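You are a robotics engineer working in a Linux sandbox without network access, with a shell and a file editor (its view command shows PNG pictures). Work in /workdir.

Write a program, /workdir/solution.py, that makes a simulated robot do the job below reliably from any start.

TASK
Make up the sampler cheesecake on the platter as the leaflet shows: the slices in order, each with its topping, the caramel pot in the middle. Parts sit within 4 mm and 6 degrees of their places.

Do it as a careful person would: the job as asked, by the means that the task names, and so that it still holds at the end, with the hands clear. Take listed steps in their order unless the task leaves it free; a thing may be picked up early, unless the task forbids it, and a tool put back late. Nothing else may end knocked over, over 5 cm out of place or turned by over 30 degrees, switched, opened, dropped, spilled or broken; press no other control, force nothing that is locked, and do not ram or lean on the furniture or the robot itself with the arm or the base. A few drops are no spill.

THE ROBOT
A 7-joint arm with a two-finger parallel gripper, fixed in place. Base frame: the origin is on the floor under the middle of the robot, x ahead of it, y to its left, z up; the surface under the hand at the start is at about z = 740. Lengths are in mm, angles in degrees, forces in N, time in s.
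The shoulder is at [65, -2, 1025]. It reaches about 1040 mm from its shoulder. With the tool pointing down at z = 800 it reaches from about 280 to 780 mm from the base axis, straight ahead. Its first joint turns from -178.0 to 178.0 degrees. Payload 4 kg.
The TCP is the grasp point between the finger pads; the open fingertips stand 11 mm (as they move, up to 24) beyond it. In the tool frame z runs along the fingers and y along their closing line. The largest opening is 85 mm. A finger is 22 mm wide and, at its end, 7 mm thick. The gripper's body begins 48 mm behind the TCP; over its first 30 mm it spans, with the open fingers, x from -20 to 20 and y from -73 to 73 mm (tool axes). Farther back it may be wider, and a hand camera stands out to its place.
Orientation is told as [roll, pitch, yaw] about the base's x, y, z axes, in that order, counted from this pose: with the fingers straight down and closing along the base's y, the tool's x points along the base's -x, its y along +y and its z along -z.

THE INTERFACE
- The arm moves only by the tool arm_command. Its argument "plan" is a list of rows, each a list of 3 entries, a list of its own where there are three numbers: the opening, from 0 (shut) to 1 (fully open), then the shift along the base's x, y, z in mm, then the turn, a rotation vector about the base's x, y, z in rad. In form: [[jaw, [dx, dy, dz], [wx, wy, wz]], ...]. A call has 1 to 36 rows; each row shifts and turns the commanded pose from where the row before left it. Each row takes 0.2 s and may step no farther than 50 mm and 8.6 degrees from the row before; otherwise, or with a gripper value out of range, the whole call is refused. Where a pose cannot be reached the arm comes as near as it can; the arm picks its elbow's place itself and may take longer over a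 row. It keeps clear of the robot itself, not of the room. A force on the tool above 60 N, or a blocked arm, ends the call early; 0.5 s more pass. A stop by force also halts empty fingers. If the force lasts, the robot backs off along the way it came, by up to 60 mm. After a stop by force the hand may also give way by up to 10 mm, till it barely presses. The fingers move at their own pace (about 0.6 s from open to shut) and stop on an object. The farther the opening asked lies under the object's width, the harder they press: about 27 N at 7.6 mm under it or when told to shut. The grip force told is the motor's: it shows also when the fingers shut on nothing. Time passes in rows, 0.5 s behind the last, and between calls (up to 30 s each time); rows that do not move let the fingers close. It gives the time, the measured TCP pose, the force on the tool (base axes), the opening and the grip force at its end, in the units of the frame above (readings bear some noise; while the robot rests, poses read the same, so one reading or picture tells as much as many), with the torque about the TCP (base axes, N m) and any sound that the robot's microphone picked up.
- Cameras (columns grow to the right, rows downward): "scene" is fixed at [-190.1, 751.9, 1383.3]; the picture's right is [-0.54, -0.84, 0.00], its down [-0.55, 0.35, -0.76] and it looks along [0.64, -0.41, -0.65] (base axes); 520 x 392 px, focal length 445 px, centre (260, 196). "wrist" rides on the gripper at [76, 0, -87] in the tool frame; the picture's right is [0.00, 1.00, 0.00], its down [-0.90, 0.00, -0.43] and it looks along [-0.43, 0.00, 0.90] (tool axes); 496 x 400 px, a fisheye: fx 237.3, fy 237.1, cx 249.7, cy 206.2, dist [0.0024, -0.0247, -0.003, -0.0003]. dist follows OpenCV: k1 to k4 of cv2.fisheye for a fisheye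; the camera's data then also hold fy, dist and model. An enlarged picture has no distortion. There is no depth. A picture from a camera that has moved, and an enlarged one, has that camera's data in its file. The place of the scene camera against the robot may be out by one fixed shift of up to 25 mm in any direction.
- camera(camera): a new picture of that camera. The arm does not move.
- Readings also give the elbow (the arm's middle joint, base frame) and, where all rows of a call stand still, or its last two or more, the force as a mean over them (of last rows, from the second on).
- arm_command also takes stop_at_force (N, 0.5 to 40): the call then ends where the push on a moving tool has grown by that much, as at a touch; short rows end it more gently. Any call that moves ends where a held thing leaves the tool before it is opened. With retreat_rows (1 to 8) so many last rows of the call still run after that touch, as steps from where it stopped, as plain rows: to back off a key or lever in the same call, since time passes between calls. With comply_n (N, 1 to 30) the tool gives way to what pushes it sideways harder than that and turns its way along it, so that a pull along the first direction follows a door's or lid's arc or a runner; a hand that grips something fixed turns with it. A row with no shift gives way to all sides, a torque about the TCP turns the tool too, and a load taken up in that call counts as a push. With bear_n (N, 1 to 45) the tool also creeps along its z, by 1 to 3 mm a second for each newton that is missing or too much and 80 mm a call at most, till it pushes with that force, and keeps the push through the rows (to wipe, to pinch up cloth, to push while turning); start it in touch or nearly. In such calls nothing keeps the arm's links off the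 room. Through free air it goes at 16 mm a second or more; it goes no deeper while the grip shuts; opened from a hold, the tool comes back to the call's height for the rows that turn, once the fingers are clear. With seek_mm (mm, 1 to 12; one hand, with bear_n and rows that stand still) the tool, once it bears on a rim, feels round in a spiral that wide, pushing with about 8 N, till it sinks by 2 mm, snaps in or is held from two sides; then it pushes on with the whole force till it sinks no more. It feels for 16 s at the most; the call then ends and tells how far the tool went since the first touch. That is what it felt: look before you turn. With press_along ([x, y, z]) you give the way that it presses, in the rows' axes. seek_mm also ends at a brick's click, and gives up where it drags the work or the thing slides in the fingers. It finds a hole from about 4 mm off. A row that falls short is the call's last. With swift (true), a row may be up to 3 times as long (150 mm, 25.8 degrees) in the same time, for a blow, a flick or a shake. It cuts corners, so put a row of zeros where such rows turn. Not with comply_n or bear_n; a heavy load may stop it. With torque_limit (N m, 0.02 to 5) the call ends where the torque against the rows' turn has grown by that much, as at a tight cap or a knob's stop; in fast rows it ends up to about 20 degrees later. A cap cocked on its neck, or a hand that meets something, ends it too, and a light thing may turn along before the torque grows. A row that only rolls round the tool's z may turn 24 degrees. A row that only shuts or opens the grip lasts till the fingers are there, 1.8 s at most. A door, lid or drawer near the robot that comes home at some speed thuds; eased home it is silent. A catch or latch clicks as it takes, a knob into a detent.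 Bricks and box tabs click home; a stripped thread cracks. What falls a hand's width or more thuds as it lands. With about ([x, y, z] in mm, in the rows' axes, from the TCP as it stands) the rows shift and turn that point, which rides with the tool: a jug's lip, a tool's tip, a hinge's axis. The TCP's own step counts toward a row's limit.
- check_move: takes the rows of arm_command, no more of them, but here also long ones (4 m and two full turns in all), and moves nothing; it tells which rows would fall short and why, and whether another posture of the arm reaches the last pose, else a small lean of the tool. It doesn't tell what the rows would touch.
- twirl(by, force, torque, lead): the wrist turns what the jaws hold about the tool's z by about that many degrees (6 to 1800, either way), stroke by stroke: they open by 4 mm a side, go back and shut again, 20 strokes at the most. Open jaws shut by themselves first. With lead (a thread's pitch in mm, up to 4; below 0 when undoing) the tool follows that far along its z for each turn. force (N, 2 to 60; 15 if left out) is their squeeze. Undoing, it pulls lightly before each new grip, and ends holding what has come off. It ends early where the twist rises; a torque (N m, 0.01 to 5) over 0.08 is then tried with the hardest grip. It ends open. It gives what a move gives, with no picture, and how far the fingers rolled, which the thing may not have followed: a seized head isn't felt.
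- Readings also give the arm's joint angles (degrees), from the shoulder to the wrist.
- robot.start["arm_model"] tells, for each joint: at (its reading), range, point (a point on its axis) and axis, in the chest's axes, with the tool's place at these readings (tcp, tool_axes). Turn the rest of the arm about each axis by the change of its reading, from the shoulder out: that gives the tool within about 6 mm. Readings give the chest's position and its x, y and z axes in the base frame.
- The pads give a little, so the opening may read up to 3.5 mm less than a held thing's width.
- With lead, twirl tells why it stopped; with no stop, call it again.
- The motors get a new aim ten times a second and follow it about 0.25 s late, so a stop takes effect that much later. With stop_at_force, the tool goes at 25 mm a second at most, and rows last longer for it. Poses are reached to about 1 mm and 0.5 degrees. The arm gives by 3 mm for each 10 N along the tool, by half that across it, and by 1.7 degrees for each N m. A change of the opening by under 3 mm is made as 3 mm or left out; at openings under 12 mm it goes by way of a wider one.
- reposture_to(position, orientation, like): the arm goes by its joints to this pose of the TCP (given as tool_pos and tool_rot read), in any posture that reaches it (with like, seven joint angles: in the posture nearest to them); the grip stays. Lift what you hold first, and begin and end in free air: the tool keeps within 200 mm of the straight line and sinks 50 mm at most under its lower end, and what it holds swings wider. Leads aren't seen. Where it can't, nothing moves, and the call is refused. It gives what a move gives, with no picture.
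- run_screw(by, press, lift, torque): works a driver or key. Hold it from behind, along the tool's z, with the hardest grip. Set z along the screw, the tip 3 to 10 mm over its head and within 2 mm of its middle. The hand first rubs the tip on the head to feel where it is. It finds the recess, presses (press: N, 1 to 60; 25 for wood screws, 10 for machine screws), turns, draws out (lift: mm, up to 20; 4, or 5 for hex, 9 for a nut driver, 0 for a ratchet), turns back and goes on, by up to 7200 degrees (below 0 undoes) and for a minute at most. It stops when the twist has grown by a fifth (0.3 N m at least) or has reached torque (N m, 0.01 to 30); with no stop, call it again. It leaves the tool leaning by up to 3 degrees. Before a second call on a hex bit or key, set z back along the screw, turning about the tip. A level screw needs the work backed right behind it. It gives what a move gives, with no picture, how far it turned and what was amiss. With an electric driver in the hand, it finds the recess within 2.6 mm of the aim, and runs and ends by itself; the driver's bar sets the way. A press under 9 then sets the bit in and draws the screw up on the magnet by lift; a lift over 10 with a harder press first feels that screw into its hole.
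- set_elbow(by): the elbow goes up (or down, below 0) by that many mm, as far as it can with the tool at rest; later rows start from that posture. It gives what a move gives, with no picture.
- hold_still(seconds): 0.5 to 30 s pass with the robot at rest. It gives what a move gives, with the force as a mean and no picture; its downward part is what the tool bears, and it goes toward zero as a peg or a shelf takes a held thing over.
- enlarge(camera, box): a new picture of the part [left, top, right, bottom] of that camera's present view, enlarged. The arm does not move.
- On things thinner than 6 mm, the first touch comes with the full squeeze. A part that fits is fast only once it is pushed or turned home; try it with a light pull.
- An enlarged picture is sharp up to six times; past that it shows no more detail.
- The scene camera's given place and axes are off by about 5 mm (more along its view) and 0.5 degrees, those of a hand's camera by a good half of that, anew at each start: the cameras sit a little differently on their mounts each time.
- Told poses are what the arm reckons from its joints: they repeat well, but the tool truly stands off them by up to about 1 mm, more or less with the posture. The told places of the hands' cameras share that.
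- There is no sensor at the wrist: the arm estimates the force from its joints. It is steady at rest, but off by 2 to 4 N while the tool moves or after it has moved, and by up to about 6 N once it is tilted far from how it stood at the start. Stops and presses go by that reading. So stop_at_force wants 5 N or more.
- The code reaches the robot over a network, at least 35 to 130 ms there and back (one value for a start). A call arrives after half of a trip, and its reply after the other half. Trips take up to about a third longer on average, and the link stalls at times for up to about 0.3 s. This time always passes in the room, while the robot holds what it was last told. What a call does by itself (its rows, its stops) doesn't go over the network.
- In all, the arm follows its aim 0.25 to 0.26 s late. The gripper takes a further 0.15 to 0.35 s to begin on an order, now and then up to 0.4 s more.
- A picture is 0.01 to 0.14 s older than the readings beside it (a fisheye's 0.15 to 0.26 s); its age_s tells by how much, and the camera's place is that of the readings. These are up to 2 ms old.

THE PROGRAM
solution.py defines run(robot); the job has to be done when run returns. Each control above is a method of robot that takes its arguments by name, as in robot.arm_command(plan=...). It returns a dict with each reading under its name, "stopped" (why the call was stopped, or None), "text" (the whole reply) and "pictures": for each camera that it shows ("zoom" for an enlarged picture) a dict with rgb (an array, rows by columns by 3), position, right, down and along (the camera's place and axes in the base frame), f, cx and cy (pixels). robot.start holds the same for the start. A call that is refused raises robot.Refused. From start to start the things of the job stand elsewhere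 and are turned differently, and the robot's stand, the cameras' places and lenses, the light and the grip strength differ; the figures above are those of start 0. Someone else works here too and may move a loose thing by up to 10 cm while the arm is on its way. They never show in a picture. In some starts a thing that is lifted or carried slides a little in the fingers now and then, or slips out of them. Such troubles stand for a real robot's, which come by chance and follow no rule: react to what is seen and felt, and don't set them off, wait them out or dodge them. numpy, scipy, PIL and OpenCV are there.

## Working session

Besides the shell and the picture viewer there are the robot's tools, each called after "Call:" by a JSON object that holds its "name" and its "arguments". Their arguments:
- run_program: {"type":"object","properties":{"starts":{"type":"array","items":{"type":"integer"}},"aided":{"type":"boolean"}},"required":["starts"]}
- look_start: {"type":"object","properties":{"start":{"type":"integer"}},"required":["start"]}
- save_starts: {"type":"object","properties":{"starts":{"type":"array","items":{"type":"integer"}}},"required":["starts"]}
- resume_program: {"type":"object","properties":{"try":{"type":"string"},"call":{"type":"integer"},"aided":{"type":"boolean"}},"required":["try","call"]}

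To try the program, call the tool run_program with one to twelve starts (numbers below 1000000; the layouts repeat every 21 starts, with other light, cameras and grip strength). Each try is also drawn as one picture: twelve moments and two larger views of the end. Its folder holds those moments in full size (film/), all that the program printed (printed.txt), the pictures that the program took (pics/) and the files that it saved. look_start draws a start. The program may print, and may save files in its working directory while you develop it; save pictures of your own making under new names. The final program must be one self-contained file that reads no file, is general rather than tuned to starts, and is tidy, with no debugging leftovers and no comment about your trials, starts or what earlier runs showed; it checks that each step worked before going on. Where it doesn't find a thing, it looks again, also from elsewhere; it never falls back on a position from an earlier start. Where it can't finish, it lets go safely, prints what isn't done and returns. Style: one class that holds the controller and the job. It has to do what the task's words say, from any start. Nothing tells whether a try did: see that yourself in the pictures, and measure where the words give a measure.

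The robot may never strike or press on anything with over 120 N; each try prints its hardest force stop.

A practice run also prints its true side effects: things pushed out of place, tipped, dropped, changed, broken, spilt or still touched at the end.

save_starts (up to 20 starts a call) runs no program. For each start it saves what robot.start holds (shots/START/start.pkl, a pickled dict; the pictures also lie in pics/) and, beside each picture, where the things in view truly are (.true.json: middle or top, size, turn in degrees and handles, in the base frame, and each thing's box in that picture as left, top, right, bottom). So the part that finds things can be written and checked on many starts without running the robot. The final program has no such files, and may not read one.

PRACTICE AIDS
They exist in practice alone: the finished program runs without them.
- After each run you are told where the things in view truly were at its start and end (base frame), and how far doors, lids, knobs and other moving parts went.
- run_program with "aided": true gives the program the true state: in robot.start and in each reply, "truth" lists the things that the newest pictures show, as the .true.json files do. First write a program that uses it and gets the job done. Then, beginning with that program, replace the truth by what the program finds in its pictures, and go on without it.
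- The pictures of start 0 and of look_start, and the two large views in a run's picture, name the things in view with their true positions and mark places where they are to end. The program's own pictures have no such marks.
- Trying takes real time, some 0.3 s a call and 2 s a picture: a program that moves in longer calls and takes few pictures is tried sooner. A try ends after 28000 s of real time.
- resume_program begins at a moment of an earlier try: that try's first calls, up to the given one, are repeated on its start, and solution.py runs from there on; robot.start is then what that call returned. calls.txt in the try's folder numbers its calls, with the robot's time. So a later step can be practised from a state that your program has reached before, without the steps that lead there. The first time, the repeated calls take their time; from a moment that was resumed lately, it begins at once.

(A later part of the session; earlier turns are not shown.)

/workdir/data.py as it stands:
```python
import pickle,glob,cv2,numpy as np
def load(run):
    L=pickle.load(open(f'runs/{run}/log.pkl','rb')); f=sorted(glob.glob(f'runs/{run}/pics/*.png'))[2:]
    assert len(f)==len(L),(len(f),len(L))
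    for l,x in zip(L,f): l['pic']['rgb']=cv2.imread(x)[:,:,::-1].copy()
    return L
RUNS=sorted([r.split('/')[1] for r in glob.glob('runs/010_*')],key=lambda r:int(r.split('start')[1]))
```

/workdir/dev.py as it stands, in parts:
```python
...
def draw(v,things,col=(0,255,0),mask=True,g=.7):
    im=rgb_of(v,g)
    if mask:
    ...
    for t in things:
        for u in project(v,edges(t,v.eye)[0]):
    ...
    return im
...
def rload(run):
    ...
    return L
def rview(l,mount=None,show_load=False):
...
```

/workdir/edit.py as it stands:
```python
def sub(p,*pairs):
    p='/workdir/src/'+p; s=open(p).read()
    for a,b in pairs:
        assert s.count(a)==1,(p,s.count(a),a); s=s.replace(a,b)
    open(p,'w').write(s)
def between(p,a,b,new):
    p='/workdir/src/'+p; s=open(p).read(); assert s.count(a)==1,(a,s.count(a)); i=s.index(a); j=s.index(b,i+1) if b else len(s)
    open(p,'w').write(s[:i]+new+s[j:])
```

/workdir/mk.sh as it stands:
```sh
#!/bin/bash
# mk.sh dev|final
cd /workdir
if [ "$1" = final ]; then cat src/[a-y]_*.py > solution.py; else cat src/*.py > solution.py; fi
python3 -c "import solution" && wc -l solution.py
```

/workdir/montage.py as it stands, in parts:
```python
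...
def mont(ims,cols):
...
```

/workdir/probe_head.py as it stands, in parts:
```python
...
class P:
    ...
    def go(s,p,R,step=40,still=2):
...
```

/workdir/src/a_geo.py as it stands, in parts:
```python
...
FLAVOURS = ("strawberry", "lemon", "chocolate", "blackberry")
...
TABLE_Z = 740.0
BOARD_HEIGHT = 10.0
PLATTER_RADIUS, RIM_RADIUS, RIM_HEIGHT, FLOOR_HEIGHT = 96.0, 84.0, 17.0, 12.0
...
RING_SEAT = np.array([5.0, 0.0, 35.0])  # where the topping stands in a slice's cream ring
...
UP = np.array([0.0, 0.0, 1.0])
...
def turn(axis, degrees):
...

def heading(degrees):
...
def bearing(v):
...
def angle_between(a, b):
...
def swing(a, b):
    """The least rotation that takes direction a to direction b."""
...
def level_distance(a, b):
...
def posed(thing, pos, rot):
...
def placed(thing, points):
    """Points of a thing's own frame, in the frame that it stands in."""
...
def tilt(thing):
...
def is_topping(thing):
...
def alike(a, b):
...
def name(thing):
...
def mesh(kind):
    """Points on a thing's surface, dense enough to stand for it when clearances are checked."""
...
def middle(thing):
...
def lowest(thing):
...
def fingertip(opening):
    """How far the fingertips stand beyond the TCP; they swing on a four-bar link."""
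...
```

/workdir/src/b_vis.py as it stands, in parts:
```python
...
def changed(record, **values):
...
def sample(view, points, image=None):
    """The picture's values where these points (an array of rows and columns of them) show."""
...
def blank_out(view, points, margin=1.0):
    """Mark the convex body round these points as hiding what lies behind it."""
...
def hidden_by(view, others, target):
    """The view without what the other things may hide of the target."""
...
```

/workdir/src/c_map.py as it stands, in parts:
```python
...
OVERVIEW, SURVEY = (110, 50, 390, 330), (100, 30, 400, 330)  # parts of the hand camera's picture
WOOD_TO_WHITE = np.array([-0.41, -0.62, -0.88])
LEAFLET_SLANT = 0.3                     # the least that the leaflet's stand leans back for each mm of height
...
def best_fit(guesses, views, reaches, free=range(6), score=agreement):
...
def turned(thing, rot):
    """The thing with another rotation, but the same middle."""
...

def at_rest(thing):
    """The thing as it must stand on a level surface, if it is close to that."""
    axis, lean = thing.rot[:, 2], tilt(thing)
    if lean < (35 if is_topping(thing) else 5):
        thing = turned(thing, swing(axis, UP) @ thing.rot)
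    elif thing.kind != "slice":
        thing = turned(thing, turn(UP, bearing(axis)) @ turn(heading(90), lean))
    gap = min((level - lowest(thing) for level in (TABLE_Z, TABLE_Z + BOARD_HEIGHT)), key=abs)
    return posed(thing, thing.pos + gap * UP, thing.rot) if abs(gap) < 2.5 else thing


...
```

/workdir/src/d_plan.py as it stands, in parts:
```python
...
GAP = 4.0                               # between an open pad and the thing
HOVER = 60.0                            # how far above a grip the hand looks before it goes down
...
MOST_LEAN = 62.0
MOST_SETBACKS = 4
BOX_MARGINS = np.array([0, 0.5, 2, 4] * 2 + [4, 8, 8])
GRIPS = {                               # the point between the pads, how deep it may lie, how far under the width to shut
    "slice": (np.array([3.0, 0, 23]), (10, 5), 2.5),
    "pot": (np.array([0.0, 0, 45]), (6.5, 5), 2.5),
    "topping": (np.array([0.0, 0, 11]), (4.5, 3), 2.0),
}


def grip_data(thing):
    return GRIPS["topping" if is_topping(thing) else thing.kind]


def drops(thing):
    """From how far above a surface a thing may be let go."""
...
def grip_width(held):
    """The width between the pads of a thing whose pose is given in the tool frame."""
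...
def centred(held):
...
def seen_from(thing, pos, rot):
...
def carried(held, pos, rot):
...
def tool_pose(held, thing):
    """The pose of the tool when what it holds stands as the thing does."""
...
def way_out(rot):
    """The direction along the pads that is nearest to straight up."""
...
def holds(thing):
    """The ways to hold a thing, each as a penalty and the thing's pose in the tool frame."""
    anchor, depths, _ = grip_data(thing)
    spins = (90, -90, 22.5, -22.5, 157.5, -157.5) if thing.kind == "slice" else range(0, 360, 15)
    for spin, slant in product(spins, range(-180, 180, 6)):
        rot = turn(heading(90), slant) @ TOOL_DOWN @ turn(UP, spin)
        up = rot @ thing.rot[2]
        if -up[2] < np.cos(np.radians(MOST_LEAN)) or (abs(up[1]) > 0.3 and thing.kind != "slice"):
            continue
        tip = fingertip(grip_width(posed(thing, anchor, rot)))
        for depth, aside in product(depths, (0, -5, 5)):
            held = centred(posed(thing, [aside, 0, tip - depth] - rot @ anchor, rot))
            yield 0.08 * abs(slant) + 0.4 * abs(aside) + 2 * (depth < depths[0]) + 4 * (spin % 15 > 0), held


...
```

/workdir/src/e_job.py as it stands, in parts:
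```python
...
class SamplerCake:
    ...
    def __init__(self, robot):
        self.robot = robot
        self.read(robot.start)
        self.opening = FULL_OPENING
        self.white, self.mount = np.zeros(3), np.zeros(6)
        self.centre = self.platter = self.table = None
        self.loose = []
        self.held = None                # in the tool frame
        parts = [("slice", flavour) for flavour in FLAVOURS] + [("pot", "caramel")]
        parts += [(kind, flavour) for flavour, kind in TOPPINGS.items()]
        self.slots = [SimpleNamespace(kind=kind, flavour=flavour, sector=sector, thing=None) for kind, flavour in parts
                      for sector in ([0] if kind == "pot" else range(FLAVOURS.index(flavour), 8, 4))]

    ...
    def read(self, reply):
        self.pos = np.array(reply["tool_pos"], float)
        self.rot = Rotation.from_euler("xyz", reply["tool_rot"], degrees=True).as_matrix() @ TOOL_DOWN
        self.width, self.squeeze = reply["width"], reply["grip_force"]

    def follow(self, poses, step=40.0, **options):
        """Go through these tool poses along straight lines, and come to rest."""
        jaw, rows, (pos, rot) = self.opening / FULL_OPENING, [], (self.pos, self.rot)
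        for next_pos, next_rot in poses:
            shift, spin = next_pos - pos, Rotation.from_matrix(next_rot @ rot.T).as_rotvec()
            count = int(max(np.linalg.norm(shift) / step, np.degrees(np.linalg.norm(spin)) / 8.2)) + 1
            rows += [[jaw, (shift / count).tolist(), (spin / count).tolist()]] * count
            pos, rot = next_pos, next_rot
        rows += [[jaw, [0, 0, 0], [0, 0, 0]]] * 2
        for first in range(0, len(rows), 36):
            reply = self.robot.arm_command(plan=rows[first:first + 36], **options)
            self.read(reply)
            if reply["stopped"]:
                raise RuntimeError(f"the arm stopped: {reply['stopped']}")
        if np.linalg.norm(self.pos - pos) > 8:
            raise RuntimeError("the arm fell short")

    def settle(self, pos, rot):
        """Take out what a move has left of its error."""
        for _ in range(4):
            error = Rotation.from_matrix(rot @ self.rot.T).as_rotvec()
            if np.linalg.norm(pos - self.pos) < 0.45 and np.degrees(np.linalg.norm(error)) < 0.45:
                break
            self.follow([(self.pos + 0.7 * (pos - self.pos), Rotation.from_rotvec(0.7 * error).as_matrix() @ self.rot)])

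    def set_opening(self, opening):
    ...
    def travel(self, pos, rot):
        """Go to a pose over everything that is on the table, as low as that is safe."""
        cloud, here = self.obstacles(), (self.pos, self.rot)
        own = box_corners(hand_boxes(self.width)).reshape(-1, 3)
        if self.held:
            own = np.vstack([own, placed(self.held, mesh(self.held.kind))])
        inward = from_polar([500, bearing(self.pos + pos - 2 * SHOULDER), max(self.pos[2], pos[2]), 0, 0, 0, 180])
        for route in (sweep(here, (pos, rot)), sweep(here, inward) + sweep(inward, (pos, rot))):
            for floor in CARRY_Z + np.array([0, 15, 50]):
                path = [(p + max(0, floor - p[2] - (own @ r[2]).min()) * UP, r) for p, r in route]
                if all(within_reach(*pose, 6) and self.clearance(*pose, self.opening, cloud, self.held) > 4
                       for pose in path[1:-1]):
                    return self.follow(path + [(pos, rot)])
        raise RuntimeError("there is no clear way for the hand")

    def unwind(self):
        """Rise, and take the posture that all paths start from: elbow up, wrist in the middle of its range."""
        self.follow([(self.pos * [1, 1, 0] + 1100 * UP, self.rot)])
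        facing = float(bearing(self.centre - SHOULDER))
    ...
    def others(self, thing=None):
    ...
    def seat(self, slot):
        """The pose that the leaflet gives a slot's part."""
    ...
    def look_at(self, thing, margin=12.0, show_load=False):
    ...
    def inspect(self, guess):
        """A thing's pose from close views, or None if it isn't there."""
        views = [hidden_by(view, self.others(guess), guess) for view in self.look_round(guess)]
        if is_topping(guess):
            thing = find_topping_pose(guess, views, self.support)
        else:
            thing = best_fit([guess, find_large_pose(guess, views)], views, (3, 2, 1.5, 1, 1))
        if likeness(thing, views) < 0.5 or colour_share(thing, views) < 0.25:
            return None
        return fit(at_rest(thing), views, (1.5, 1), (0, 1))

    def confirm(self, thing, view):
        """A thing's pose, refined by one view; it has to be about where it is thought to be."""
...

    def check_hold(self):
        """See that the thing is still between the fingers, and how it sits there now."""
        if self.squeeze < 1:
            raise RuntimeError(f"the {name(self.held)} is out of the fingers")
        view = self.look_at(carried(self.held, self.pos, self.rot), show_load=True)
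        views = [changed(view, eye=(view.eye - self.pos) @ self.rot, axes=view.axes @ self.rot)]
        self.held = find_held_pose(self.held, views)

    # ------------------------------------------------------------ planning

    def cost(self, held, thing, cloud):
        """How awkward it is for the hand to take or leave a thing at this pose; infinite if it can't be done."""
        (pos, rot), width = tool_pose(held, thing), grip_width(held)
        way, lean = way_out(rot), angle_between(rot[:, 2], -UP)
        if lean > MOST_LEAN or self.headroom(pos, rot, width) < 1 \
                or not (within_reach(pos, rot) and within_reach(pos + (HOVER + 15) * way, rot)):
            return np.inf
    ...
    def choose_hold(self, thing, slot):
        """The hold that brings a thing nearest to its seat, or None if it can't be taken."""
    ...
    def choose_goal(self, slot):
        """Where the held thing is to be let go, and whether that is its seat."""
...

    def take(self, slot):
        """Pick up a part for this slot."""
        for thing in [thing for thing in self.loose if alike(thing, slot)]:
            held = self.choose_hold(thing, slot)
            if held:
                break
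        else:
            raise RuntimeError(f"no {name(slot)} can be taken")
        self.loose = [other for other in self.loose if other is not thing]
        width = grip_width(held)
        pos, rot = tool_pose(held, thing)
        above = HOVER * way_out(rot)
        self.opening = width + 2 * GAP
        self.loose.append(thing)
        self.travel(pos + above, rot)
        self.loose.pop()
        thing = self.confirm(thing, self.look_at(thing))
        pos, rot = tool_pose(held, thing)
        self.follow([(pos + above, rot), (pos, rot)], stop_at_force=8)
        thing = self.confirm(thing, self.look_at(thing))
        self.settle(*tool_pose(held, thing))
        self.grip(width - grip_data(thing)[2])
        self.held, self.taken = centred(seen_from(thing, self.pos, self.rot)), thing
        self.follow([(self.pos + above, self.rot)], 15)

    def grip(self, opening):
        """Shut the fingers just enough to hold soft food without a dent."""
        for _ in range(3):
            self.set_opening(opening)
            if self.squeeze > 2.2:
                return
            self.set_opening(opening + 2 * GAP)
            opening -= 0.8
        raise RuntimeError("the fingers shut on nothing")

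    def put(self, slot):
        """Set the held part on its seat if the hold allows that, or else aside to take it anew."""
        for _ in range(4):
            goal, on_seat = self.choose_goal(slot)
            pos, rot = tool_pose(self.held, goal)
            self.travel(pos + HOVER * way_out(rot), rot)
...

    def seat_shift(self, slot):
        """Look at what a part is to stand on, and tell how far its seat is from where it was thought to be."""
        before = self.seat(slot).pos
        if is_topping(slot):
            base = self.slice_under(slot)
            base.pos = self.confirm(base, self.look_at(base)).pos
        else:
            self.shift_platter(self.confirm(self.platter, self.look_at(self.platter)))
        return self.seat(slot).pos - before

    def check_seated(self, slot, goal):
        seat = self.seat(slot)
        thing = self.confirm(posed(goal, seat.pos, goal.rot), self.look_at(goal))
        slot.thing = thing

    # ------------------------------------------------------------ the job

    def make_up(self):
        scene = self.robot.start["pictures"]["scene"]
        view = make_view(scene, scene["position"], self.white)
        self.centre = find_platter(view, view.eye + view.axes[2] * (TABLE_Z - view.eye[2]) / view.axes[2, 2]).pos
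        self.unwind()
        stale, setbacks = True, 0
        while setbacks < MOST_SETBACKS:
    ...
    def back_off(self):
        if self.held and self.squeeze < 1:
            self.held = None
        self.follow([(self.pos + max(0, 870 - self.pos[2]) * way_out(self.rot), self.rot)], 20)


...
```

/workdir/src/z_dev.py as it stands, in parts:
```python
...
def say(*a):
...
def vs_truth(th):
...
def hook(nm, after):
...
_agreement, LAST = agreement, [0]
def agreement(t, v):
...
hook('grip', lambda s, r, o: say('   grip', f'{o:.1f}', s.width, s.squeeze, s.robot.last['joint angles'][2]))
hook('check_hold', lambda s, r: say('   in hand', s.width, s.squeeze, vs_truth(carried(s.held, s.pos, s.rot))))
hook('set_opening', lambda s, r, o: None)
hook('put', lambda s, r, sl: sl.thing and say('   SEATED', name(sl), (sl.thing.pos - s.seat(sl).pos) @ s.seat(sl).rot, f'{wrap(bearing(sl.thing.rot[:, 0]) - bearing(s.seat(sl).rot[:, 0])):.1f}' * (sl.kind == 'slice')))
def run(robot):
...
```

View /workdir/v/a.png

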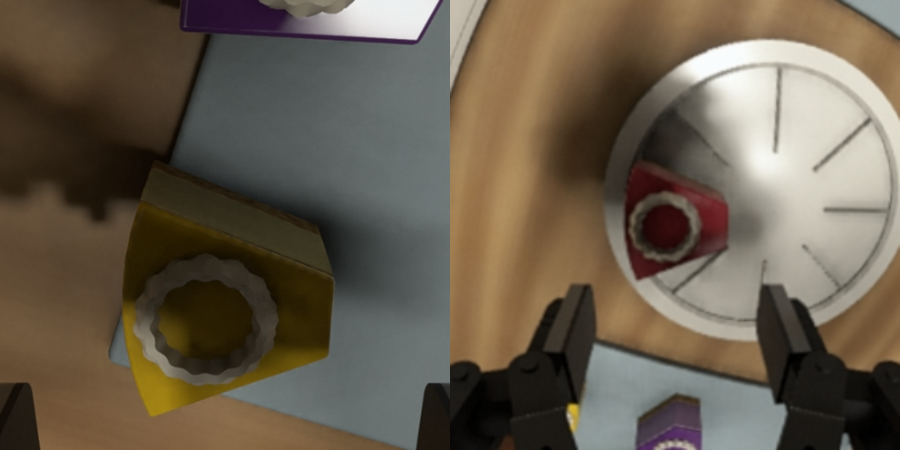

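```bash
cd /workdir && cat > t19.py <<'EOF'
from dev import *
import sys
ims=[]
for run in sys.argv[1:]:
  L=rload(run)
  for i,l in enumerate(L):
    if l['tag'].endswith('check_hold'):
        v=rview(l,show_load=True); v=changed(v,eye=(v.eye-l['p'])@l['R'],axes=v.axes@l['R']); h=l['held']
        o=f"{i} {name(h)[:12]:12} a0={agreement(h,[v]):.2f}"
        for free in ((0,2,4),(0,1,2,3,4,5),(1,2)):
            f=fit(h,[v],(3,2,1.5,1,.7,.7),free); o+=f" | {middle(f)-middle(h)} {np.degrees(Rotation.from_matrix(f.rot@h.rot.T).as_rotvec())[1]:.1f} {agreement(f,[v]):.2f}"
        print(o); ims.append(cv2.resize(draw(v,[h]),(300,300),interpolation=cv2.INTER_AREA))
cv2.imwrite('v/a.png',mont(ims[-10:],5))
EOF
python3 t19.py 016 | head -30
```

```text
69 strawberry s a0=0.66 | [-0.7   0.    0.81] -0.6 0.71 | [-0.96 -0.45  1.11] -0.8 0.75 | [ 0.   -0.19 -0.11] 0.0 0.66
74 strawberry s a0=0.71 | [-0.69  0.    0.82] -0.6 0.75 | [-0.71  0.05  0.8 ] -0.8 0.76 | [ 0.   -0.04 -0.1 ] 0.0 0.71
79 lemon slice  a0=0.58 | [-0.52  0.    1.08] -0.4 0.65 | [-0.54  0.17  0.92] -0.6 0.64 | [0.   0.09 0.45] 0.0 0.64
84 lemon slice  a0=0.66 | [-1.22  0.    1.37] -0.3 0.74 | [-1.26 -0.06  1.45] -0.3 0.75 | [ 0.   -0.07 -0.34] 0.0 0.67
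89 chocolate sl a0=0.61 | [-0.75 -0.    1.49] -1.4 0.76 | [-0.49 -0.44  0.83] -1.8 0.79 | [ 0.   -0.41  0.41] 0.0 0.68
```

View /workdir/v/a.png

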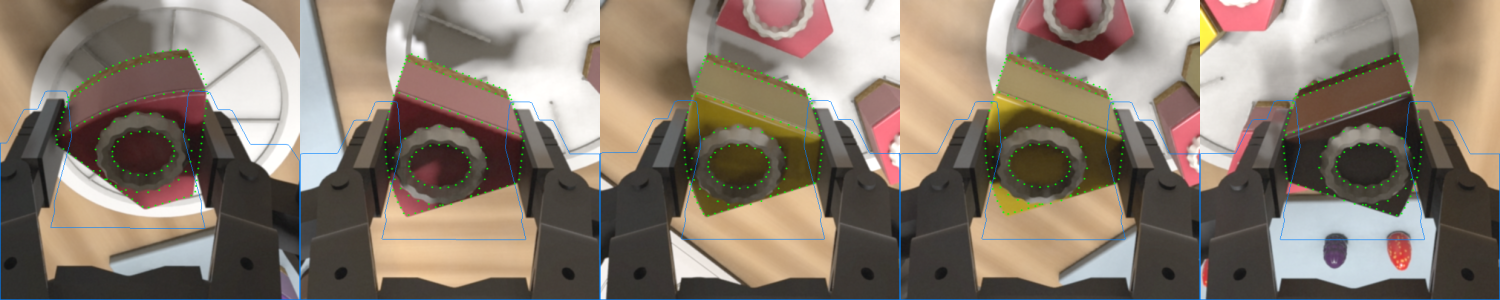

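```bash
cd /workdir && python3 - <<'EOF'
from edit import *
sub('d_plan.py',("""GRIPS = {                               # the point between the pads, how deep it may lie, how far under the width to shut
    "slice": (np.array([3.0, 0, 23]), (10, 5), 2.5),
    "pot": (np.array([0.0, 0, 45]), (6.5, 5), 2.5),
    "topping": (np.array([0.0, 0, 11]), (4.5, 3), 2.0),
}
""","""SQUEEZE = 1.7                           # how far under a thing's width the fingers are told to shut
GRIPS = {                               # the point between the pads, and how far behind the fingertips it may lie
    "slice": (np.array([3.0, 0, 23]), (10, 5)),
    "pot": (np.array([0.0, 0, 45]), (6.5, 5)),
    "topping": (np.array([0.0, 0, 11]), (4.5, 3)),
}
"""),("""def grip_data(thing):
    return GRIPS["topping" if is_topping(thing) else thing.kind]


""",""),("anchor, depths, _ = grip_data(thing)",'anchor, depths = GRIPS["topping" if is_topping(thing) else thing.kind]'))
between('c_map.py','def at_rest',None,'''def at_rest(thing, levels):
    """The thing as it must stand on a surface at one of these heights, if it is close to that."""
    axis, lean = thing.rot[:, 2], tilt(thing)
    if lean < (30 if is_topping(thing) else 3):
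        thing = turned(thing, swing(axis, UP) @ thing.rot)
    elif thing.kind != "slice":
        thing = turned(thing, turn(UP, bearing(axis)) @ turn(heading(90), lean))
    gap = min((level - lowest(thing) for level in levels), key=abs)
    return posed(thing, thing.pos + gap * UP, thing.rot) if abs(gap) < 2 else thing


def find_held_pose(held, view):
    """How a thing appears to sit between the pads, along which it may have slid or turned; all in the tool frame."""
    guesses = [turned(posed(held, held.pos + slide * UP, held.rot), turn(heading(90), angle) @ held.rot)
               for slide, angle in product((0, 5, 10), (0, -12, 12))]
    free = (2,) if is_topping(held) else (0, 2, 4)
    slid = best_fit(guesses, [view], (4, 3, 2, 1.5, 1, 0.7, 0.7), free)
    same = fit(held, [view], (2, 1.5, 1, 0.7, 0.7), free)
    return slid if agreement(slid, [view]) > agreement(same, [view]) + 0.05 else same


def differ(a, b, distance, angle):
    """Whether two poses of a thing are farther apart than this; a round thing's spin doesn't count."""
    axes = (0, 2) if a.kind == "slice" else (2,)
    return np.linalg.norm(middle(a) - middle(b)) > distance \\
        or any(angle_between(a.rot[:, k], b.rot[:, k]) > angle for k in axes)
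''')
sub('e_job.py',("""        self.held = None                # in the tool frame
""","""        self.held = None                # in the tool frame
        self.taken = None               # the held thing as it stood
        self.illusion = None            # its true pose, in the frame of the pose that it appears to have in the hand
"""),
("""        self.width, self.squeeze = reply["width"], reply["grip_force"]
""","""        self.width, self.squeeze, self.elbow_swing = reply["width"], reply["grip_force"], reply["joint angles"][2]
"""),
("""            if reply["stopped"]:
""","""            if reply["stopped"] and poses:
"""),
('''    def settle(self, pos, rot):
        """Take out what a move has left of its error."""
        for _ in range(4):
            error = Rotation.from_matrix(rot @ self.rot.T).as_rotvec()
            if np.linalg.norm(pos - self.pos) < 0.45 and np.degrees(np.linalg.norm(error)) < 0.45:
''','''    def settle(self, pos, rot, tolerance):
        """Take out what a move has left of its error."""
        for _ in range(4):
            error = Rotation.from_matrix(rot @ self.rot.T).as_rotvec()
            if max(np.linalg.norm(pos - self.pos), np.degrees(np.linalg.norm(error))) < tolerance:
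'''),
("""                    return self.follow(path + [(pos, rot)])
""","""                    self.follow(path + [(pos, rot)])
                    if abs(self.elbow_swing) > 25:
                        self.read(self.robot.set_elbow(by=300))
                        self.follow([])
                    return
"""),
("""        return fit(at_rest(thing), views, (1.5, 1), (0, 1))
""","""        on_platter = level_distance(thing.pos, self.platter.pos) < PLATTER_RADIUS
        levels = (FLOOR_HEIGHT, FLOOR_HEIGHT + RING_SEAT[2]) if on_platter else (0, BOARD_HEIGHT)
        return fit(at_rest(thing, TABLE_Z + np.array(levels)), views, (1.5, 1), (0, 1))
"""))
between('e_job.py','    def check_hold','    # ------------------------------------------------------------ planning','''    def check_landing(self, held, thing, view):
        """See that nothing has come to stand where the fingers are to go."""
        view = changed(view, clear=view.clear.copy())
        for other in self.others() + [thing, self.platter]:
            blank_out(view, placed(other, mesh(other.kind)), 3)
        pos, rot = tool_pose(held, thing)
        half, tip = grip_width(held) / 2 + GAP, fingertip(grip_width(held))
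        for side in (-1, 1):
            zone = np.array(list(product(range(-12, 13, 3), side * (half + np.arange(0, 13, 3)), (tip, tip - 6))))
            zone = (zone @ rot.T + pos)[None]
            if max(sample(view, zone, view.colours[tint] & view.clear).mean() for tint in TINTS) > 0.12:
                raise RuntimeError(f"something stands beside the {name(thing)}")

    def in_tool_frame(self, view):
        return changed(view, eye=(view.eye - self.pos) @ self.rot, axes=view.axes @ self.rot)

    def has_slid(self):
        """See that the thing is still between the fingers, and note how it sits there now."""
        if self.squeeze < LEAST_SQUEEZE / 2:
            raise RuntimeError(f"the {name(self.held)} is out of the fingers")
        view = self.in_tool_frame(self.look_at(carried(self.held, self.pos, self.rot), show_load=True))
        apparent = find_held_pose(self.held, view)
        held = centred(carried(self.illusion, apparent.pos, apparent.rot))
        if not differ(held, self.held, 1.2, 2):
            return False
        self.held = held
        return True

''')
between('e_job.py','    def take(self','    def seat_shift','''    def take(self, slot):
        """Pick up a part for this slot."""
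        for thing in [thing for thing in self.loose if alike(thing, slot)]:
            held = self.choose_hold(thing, slot)
            if held:
                break
        else:
            raise RuntimeError(f"no {name(slot)} can be taken")
        pos, rot = tool_pose(held, thing)
        above = HOVER * way_out(rot)
        self.opening = grip_width(held) + 2 * GAP
        self.travel(pos + above, rot)
        self.loose = [other for other in self.loose if other is not thing]
        view = self.look_at(thing, 20)
        thing = self.confirm(thing, view)
        self.check_landing(held, thing, view)
        pos, rot = tool_pose(held, thing)
        self.follow([(pos + above, rot), (pos, rot)], stop_at_force=8)
        view = self.look_at(thing)
        thing = self.confirm(thing, view)
        true = seen_from(thing, self.pos, self.rot)
        apparent = find_held_pose(true, self.in_tool_frame(view))
        self.settle(*tool_pose(held, thing), 0.9)
        self.grip(grip_width(held) - SQUEEZE)
        self.held, self.taken = centred(seen_from(thing, self.pos, self.rot)), thing
        self.illusion = seen_from(true, apparent.pos, apparent.rot)
        self.follow([(self.pos + above, self.rot)], 15)

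    def grip(self, opening):
        """Shut the fingers just enough to hold soft food without a dent."""
        for _ in range(4):
            self.set_opening(opening)
            if self.squeeze > LEAST_SQUEEZE:
                return
            self.set_opening(opening + SQUEEZE + GAP)
            opening -= 0.6
        raise RuntimeError("the fingers shut on nothing")

    def put(self, slot):
        """Set the held part on its seat if the hold allows that, or else aside to take it anew."""
        for _ in range(4):
            goal, on_seat = self.choose_goal(slot)
            pos, rot = tool_pose(self.held, goal)
            self.travel(pos + HOVER * way_out(rot), rot)
            if not self.has_slid():
                break
        if on_seat:
            goal.pos += self.seat_shift(slot)
        pos, rot = tool_pose(self.held, goal)
        way = way_out(rot)
        self.follow([(pos + HOVER * way, rot), (pos + 6 * way, rot)], stop_at_force=8)
        self.settle(pos + 6 * way, rot, 0.55)
        self.follow([(pos, rot)], stop_at_force=8)
        self.set_opening(grip_width(self.held) + 2 * GAP)
        self.held = None
        self.follow([(self.pos + HOVER * way, self.rot)], 20)
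        if on_seat:
            self.check_seated(slot, posed(goal, self.seat(slot).pos, goal.rot), [self.look_at(goal)])
        else:
            self.find_again(goal)

    def find_again(self, guess):
        thing = self.inspect(guess)
        if not thing:
            raise RuntimeError(f"the {name(guess)} isn't where it was left")
        self.loose.insert(0, thing)

''')
between('e_job.py','    def check_seated','    # ------------------------------------------------------------ the job','''    def check_seated(self, slot, thing, views):
        """Count a part as seated if the views, or else closer ones, show that; otherwise it is loose again."""
        slot.thing, seat = None, self.seat(slot)
        views = [hidden_by(view, self.others(), thing) for view in views]
        found = fit(thing, views, (2, 1.5, 1, 0.7), (0, 1, 5) if thing.kind == "slice" else (0, 1))
        if agreement(found, views) < 0.55 or differ(found, seat, 1.8, 2.5):
            self.find_again(found)
            if differ(self.loose[0], seat, 2.5, 3.5):
                return
            found = self.loose.pop(0)
        slot.thing = found

''')
sub('e_job.py',("""        if self.held and self.squeeze < 1:
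            self.held = None
""","""        if self.squeeze < LEAST_SQUEEZE / 2:
            self.held = None
"""))
sub('d_plan.py',("MOST_SETBACKS = 4\n","MOST_SETBACKS = 4\nLEAST_SQUEEZE = 1.8                     # N\n"))
sub('c_map.py',("WOOD_TO_WHITE =","TINTS = (*FLAVOURS, \"caramel\", \"cream\")\nWOOD_TO_WHITE ="))
sub('z_dev.py',("hook('check_hold', lambda s, r: say('   in hand', s.width, s.squeeze,","hook('check_landing', lambda s, r, *a: None)\nhook('has_slid', lambda s, r: say('   in hand', 'SLID' * r, f'a={LAST[0]:.2f}', s.width, s.squeeze,"),
("hook('put', lambda s, r, sl: sl.thing and say('   SEATED', name(sl), (sl.thing.pos - s.seat(sl).pos) @ s.seat(sl).rot,","hook('check_seated', lambda s, r, sl, *a: say('   NOT SEATED') if not sl.thing else say('   SEATED', name(sl), f'a={LAST[0]:.2f}', vs_truth(sl.thing), (sl.thing.pos - s.seat(sl).pos) @ s.seat(sl).rot,"))
EOF
sed -i "s/endswith('check_hold')/endswith('has_slid')/" t19.py; ./mk.sh dev
```

```text
1326 solution.py
```

Call:
{"name": "run_program", "arguments": {"starts": [2,4], "aided": true}}

```text
start 2: the program ran to its end; ended at 713 s after 423 calls; force stops 0; side effects: sampler top2 is still touched; picture: runs/018_start2/film.png
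truly, at the start (base frame, mm): ribbed platter middle [532.0, 313.0, 748.0], turned 43.0 degrees; strawberry cheesecake slice middle [325.0, 377.0, 771.0], turned 135.0 degrees; lemon cheesecake slice middle [180.0, 408.0, 771.0], turned 154.0 degrees; chocolate cheesecake slice middle [383.0, 615.0, 771.0], turned -36.0 degrees; blackberry cheesecake slice middle [387.0, 439.0, 771.0], turned 135.0 degrees; strawberry cheesecake slice middle [320.0, 505.0, 771.0], turned 135.0 degrees; lemon cheesecake slice middle [460.0, 513.0, 771.0], turned -127.0 degrees; chocolate cheesecake slice middle [255.0, 278.0, 771.0], turned 79.0 degrees; blackberry cheesecake slice middle [234.0, 473.0, 771.0], turned 129.0 degrees; strawberry middle [720.0, 253.0, 763.0], turned -39.0 degrees; meringue middle [706.0, 89.0, 763.0], turned -123.0 degrees; truffle middle [564.0, 47.0, 761.0], turned 34.0 degrees; blackberry middle [507.0, 60.0, 761.0], turned 159.0 degrees; strawberry middle [619.0, 125.0, 763.0], turned -96.0 degrees; meringue middle [668.0, -41.0, 753.0], turned 133.0 degrees; truffle middle [748.0, 150.0, 761.0], turned 43.0 degrees
truly, at the end (base frame, mm): ribbed platter middle [532.0, 313.0, 748.0], turned 43.0 degrees; strawberry cheesecake slice middle [494.0, 353.0, 773.0], turned 133.0 degrees; lemon cheesecake slice middle [587.0, 312.0, 773.0], turned -2.0 degrees; chocolate cheesecake slice middle [572.0, 351.0, 773.0], turned 43.0 degrees; blackberry cheesecake slice middle [534.0, 368.0, 773.0], turned 88.0 degrees; strawberry cheesecake slice middle [570.0, 273.0, 773.0], turned -47.0 degrees; lemon cheesecake slice middle [477.0, 315.0, 773.0], turned 178.0 degrees; chocolate cheesecake slice middle [492.0, 275.0, 773.0], turned -137.0 degrees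; blackberry cheesecake slice middle [531.0, 259.0, 773.0], turned -92.0 degrees; strawberry middle [720.0, 253.0, 763.0], turned -39.0 degrees; meringue middle [706.0, 89.0, 763.0], turned -123.0 degrees; truffle middle [557.0, 368.0, 860.0], turned 60.0 degrees; blackberry middle [507.0, 60.0, 761.0], turned 159.0 degrees; strawberry middle [619.0, 125.0, 763.0], turned -96.0 degrees; meringue middle [668.0, -41.0, 753.0], turned 133.0 degrees; truffle middle [748.0, 150.0, 761.0], turned 43.0 degrees
Looking again, as the arm stopped: stopped in row 1: the held thing left the tool; the commanded pose is now the measured one.
Looking again, as the chocolate slice isn't where it was.
Looking again, as the chocolate slice isn't where it was.
Looking again, as the chocolate slice isn't where it was.
seated 9 pictures 164 real 634s cpu 62s

start 4: the program ran to its end; ended at 777 s after 438 calls; force stops 0; side effects: none; picture: runs/018_start4/film.png
truly, at the start (base frame, mm): ribbed platter middle [387.0, 303.0, 748.0], turned -37.0 degrees; strawberry cheesecake slice middle [203.0, 664.0, 761.0], turned -10.0 degrees; lemon cheesecake slice middle [99.0, 441.0, 771.0], turned -34.0 degrees; chocolate cheesecake slice middle [311.0, 638.0, 771.0], turned 135.0 degrees; blackberry cheesecake slice middle [339.0, 493.0, 771.0], turned -77.0 degrees; strawberry cheesecake slice middle [249.0, 576.0, 771.0], turned 135.0 degrees; lemon cheesecake slice middle [122.0, 595.0, 761.0], turned 7.0 degrees; chocolate cheesecake slice middle [192.0, 386.0, 771.0], turned 135.0 degrees; blackberry cheesecake slice middle [201.0, 502.0, 771.0], turned 26.0 degrees; strawberry middle [669.0, 337.0, 763.0], turned -80.0 degrees; meringue middle [664.0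, 258.0, 763.0], turned -96.0 degrees; truffle middle [561.0, -23.0, 751.0], turned 34.0 degrees; blackberry middle [456.0, 121.0, 761.0], turned 163.0 degrees; strawberry middle [689.0, 90.0, 753.0], turned 135.0 degrees; meringue middle [581.0, 7.0, 753.0], turned -140.0 degrees; truffle middle [618.0, 181.0, 761.0], turned -101.0 degrees
truly, at the end (base frame, mm): ribbed platter middle [387.0, 303.0, 748.0], turned -37.0 degrees; strawberry cheesecake slice middle [432.0, 270.0, 773.0], turned -37.0 degrees; lemon cheesecake slice middle [333.0, 294.0, 773.0], turned -172.0 degrees; chocolate cheesecake slice middle [420.0, 348.0, 773.0], turned 53.0 degrees; blackberry cheesecake slice middle [395.0, 249.0, 773.0], turned -82.0 degrees; strawberry cheesecake slice middle [343.0, 335.0, 773.0], turned 143.0 degrees; lemon cheesecake slice middle [443.0, 310.0, 773.0], turned 8.0 degrees; chocolate cheesecake slice middle [355.0, 258.0, 773.0], turned -126.0 degrees; blackberry cheesecake slice middle [379.0, 357.0, 773.0], turned 98.0 degrees; strawberry middle [339.0, 338.0, 801.0], turned -13.0 degrees; meringue middle [448.0, 311.0, 801.0], turned -94.0 degrees; truffle middle [352.0, 254.0, 799.0], turned 39.0 degrees; blackberry middle [396.0, 244.0, 799.0], turned -168.0 degrees; strawberry middle [435.0, 267.0, 801.0], turned 174.0 degrees; meringue middle [327.0, 293.0, 801.0], turned -57.0 degrees; truffle middle [423.0, 351.0, 799.0], turned -70.0 degrees
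seated 17 pictures 158 real 669s cpu 72s
```

```bash
cd /workdir; grep -v "inspect" runs/018_start2/events.txt | cut -c1-150 | grep -v "confirm.*slice.*a=0.[678]" | grep -v "confirm platter" | grep -v goal | tail -42; echo; grep -e SEATED -e grip -e hand runs/018_start4/events.txt | cut -c1-130 | tail -30
```

```text
[255 p97 t436]    SEATED chocolate slice a=0.74 d=[-0.2 -0.5 -0.4] tilt 0/0 dyaw 0.3 [ 0.5 -0.1  0. ] -0.2
[255 p97 t436] hold blackberry slice slant 0 pos [ 0.  -0.  34.1] polar [546.7 171.8] lean 0
[260 p99 t447]    grip 48.3 49.5 3.7 15.8
[263 p99 t453] TEXT time: 452.9 | tool_pos: [533.0, 368.4, 846.4] | tool_rot: [0.2, 0.1, 178.5] | contact_force: [0.4, -1.1, -0.1] | ft_torque: [0.18,
[265 p100 t454]    in hand  a=0.73 49.3 4.3 d=[-0.7 -0.6  0. ] tilt 0/0 dyaw 0.7
[273 p102 t464]    SEATED blackberry slice a=0.71 d=[-0.3 -0.3 -0.4] tilt 0/0 dyaw 0.7 [-0.1 -0.4  0. ] 0.2
[273 p102 t464] hold blackberry slice slant 0 pos [ 0.   0.  34.1] polar [503.5 329. ] lean 0
[275 p102 t474] TEXT time: 474.2 | tool_pos: [232.7, 472.8, 843.3] | tool_rot: [-0.2, -0.2, 38.8] | contact_force: [0.1, 0.3, 1.7] | ft_torque: [0.09,
[280 p104 t480]    grip 48.3 49.5 3.4 -16.5
[283 p104 t491] TEXT time: 491.2 | tool_pos: [531.8, 258.5, 846.7] | tool_rot: [-0.1, 0.2, 178.3] | contact_force: [-0.1, -2.0, -2.0] | ft_torque: [0.
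[285 p105 t492]    in hand  a=0.67 49.3 3.9 d=[-0.   0.5 -0.2] tilt 0/0 dyaw 0.3
[291 p107 t500]    SEATED blackberry slice a=0.74 d=[ 0.  -0.1 -0.4] tilt 0/0 dyaw 0.9 [-0.8  0.9  0. ] 0.4
[291 p107 t500] hold caramel pot slant 18 pos [-13.9   0.   56.4] polar [730.6 144.1] lean 5
[293 p107 t507] TEXT time: 506.8 | tool_pos: [784.5, 64.0, 864.6] | tool_rot: [-3.9, 3.0, 149.2] | contact_force: [-0.1, 0.1, 0.0] | ft_torque: [-0.06
[295 p108 t508]    confirm caramel pot [ 0.8 -0.7] 0.0 a=0.76 no truth
[297 p109 t511]    confirm caramel pot [-0.  0.] 0.0 a=0.77 no truth
[298 p109 t513]    grip 53.3 54.8 19.5 24.3
[301 p110 t518]    in hand  a=0.76 54.8 20.3 no truth
[307 p112 t526]    SEATED caramel pot a=0.75 no truth [ 0.1 -0.5  0. ] 
[307 p112 t526] hold truffle slant 0 pos [ 0.   0.  30.8] polar [505.9 171.4] lean 0
[309 p113 t534]    confirm truffle [-0.   0.4] 0.0 a=0.91 d=[-0.2  0.  -0.4] tilt 0/0 
[311 p114 t538]    confirm truffle [-0.3 -0. ] 0.0 a=0.90 d=[-0.6  0.  -0.4] tilt 0/0 
[312 p114 t540]    grip 19.3 20.0 33.6 20.3
[313 p114 t541] STOP stopped in row 1: the held thing left the tool; the commanded pose is now the measured one [1.0, -0.7, 0.4] 28.4 0.0
[322 p118 t555] platter [531.9 312.9 740. ] d=[-0.1 -0.1  0.5] tilt 0/0 dyaw -22.5
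[324 p118 t559] TEXT time: 559.3 | tool_pos: [491.3, -46.3, 1038.5] | tool_rot: [0.2, 24.8, 174.0] | contact_force: [-1.1, 0.9, -1.1] | ft_torque: [-0
[348 p130 t594] survey 8 right -45.0 wall 507
[348 p130 t594] hold truffle slant 0 pos [ 0.   0.  30.8] polar [506.  178.3] lean 0
[350 p131 t602]    confirm truffle [-0.1  0.1] 0.0 a=0.91 d=[-0.4 -0.  -0.4] tilt 0/0 
[352 p132 t606]    confirm truffle [ 0.2 -0.1] 0.0 a=0.90 d=[-0.2 -0.1 -0.4] tilt 0/0 
[355 p132 t611]    grip 19.3 20.5 9.7 11.3
[358 p133 t616]    in hand  a=0.90 20.5 9.8 d=[-0.4 -0.1  0.2] tilt 0/0 
[359 p134 t616] confirm RAISED the chocolate slice isn't where it was
[368 p138 t630] platter [532. 313. 740.] d=[-0.  -0.   0.5] tilt 0/0 dyaw -22.5
[386 p147 t655] survey 7 right -44.9 wall 507
[388 p148 t663]    in hand  a=0.89 20.5 10.1 d=[-0.2  0.3  0.4] tilt 0/0 
[389 p149 t663] confirm RAISED the chocolate slice isn't where it was
[398 p153 t676] platter [532.  312.8 740. ] d=[ 0.  -0.2  0.5] tilt 0/0 dyaw -22.0
[408 p157 t690] TEXT time: 690.0 | tool_pos: [155.2, 423.3, 1039.4] | tool_rot: [-0.3, 25.0, -102.6] | contact_force: [-1.1, -0.4, -2.0] | ft_torque: 
[418 p162 t702] survey 7 right -45.0 wall 507
[420 p163 t710]    in hand  a=0.89 20.5 9.5 d=[-0.6 -0.1 -0.4] tilt 0/0 
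[421 p164 t710] confirm RAISED the chocolate slice isn't where it was

[263 p104 t473]    grip 48.3 49.6 2.9 0.8
[266 p105 t478]    in hand  a=0.72 49.6 3.5 d=[ 0.2 -0.2  0.1] tilt 0/0 dyaw 0.6
[272 p107 t486]    SEATED blackberry slice a=0.71 d=[ 0.6  0.5 -0.4] tilt 0/0 dyaw 1.4 [-1.3  0.2  0. ] 0.9
[277 p109 t500]    grip 53.3 54.4 3.0 2.5
[280 p110 t505]    in hand  a=0.79 54.4 3.3 no truth
[288 p112 t516]    SEATED caramel pot a=0.80 no truth [ 0.1 -0.2  0. ] 
[293 p114 t529]    grip 19.3 20.8 3.7 -0.6
[296 p115 t535]    in hand  a=0.91 20.8 4.1 d=[0.  0.  0.5] tilt 0/0 
[306 p117 t548]    SEATED truffle a=0.80 d=[-0.5 -0.5 -1.4] tilt 0/0  [-1.1 -1.1  0. ] 
[311 p119 t560]    grip 19.3 20.8 3.2 -3.8
[314 p120 t566]    in hand  a=0.93 20.8 2.9 d=[-0.4  0.2 -0.4] tilt 0/0 
[324 p122 t579]    SEATED truffle a=0.77 d=[-0.   0.3 -1.4] tilt 0/0  [-0.1 -0.4  0. ] 
[330 p124 t593]    grip 19.3 20.8 3.2 1.4
[333 p125 t599]    in hand  a=0.86 20.8 3.3 d=[0.6 0.7 0.1] tilt 0/1 
[342 p127 t610]    SEATED strawberry a=0.69 d=[ 0.7 -0.2 -0.5] tilt 0/0  [-0.5 -0.5  0. ] 
[347 p129 t623]    grip 19.3 20.8 3.7 4.4
[350 p130 t628]    in hand  a=0.78 20.8 4.7 d=[0.2 0.1 0.1] tilt 0/0 
[359 p132 t640]    SEATED strawberry a=0.70 d=[ 0.2 -0.1 -0.5] tilt 0/0  [-0.2 -0.8  0. ] 
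[371 p134 t664]    grip 19.3 18.0 1.9 2.0
[374 p135 t670]    in hand  a=0.60 18.0 2.1 d=[-76.6 241.2  99.2] tilt 0/0 
[381 p137 t679]    SEATED blackberry a=0.61 d=[-77.  241.2  37.5] tilt 0/0  [0.1 0.4 0. ] 
[386 p139 t691]    grip 19.3 20.0 2.7 -1.2
[389 p140 t696]    in hand  a=0.72 20.0 2.6 d=[-0.2 -0.2 -0.3] tilt 0/0 
[395 p142 t704]    SEATED blackberry a=0.75 d=[-0.1 -0.2 -0.5] tilt 0/0  [-0.2 -0.6  0. ] 
[400 p144 t716]    grip 19.1 20.0 3.3 -4.1
[403 p145 t722]    in hand  a=0.82 20.0 3.5 d=[ 0.5  0.3 -0.3] tilt 0/0 
[415 p150 t738]    SEATED meringue a=0.49 d=[-0.7  1.  -1. ] tilt 0/0  [-0.2  1.1  0. ] 
[421 p152 t751]    grip 19.1 20.0 3.3 13.0
[424 p153 t758]    in hand  a=0.67 20.0 3.0 d=[ 0.9  0.8 -0.3] tilt 0/0 
[437 p158 t775]    SEATED meringue a=0.58 d=[ 0.3  0.6 -1. ] tilt 0/0  [-0.7  0.   0. ] 
```

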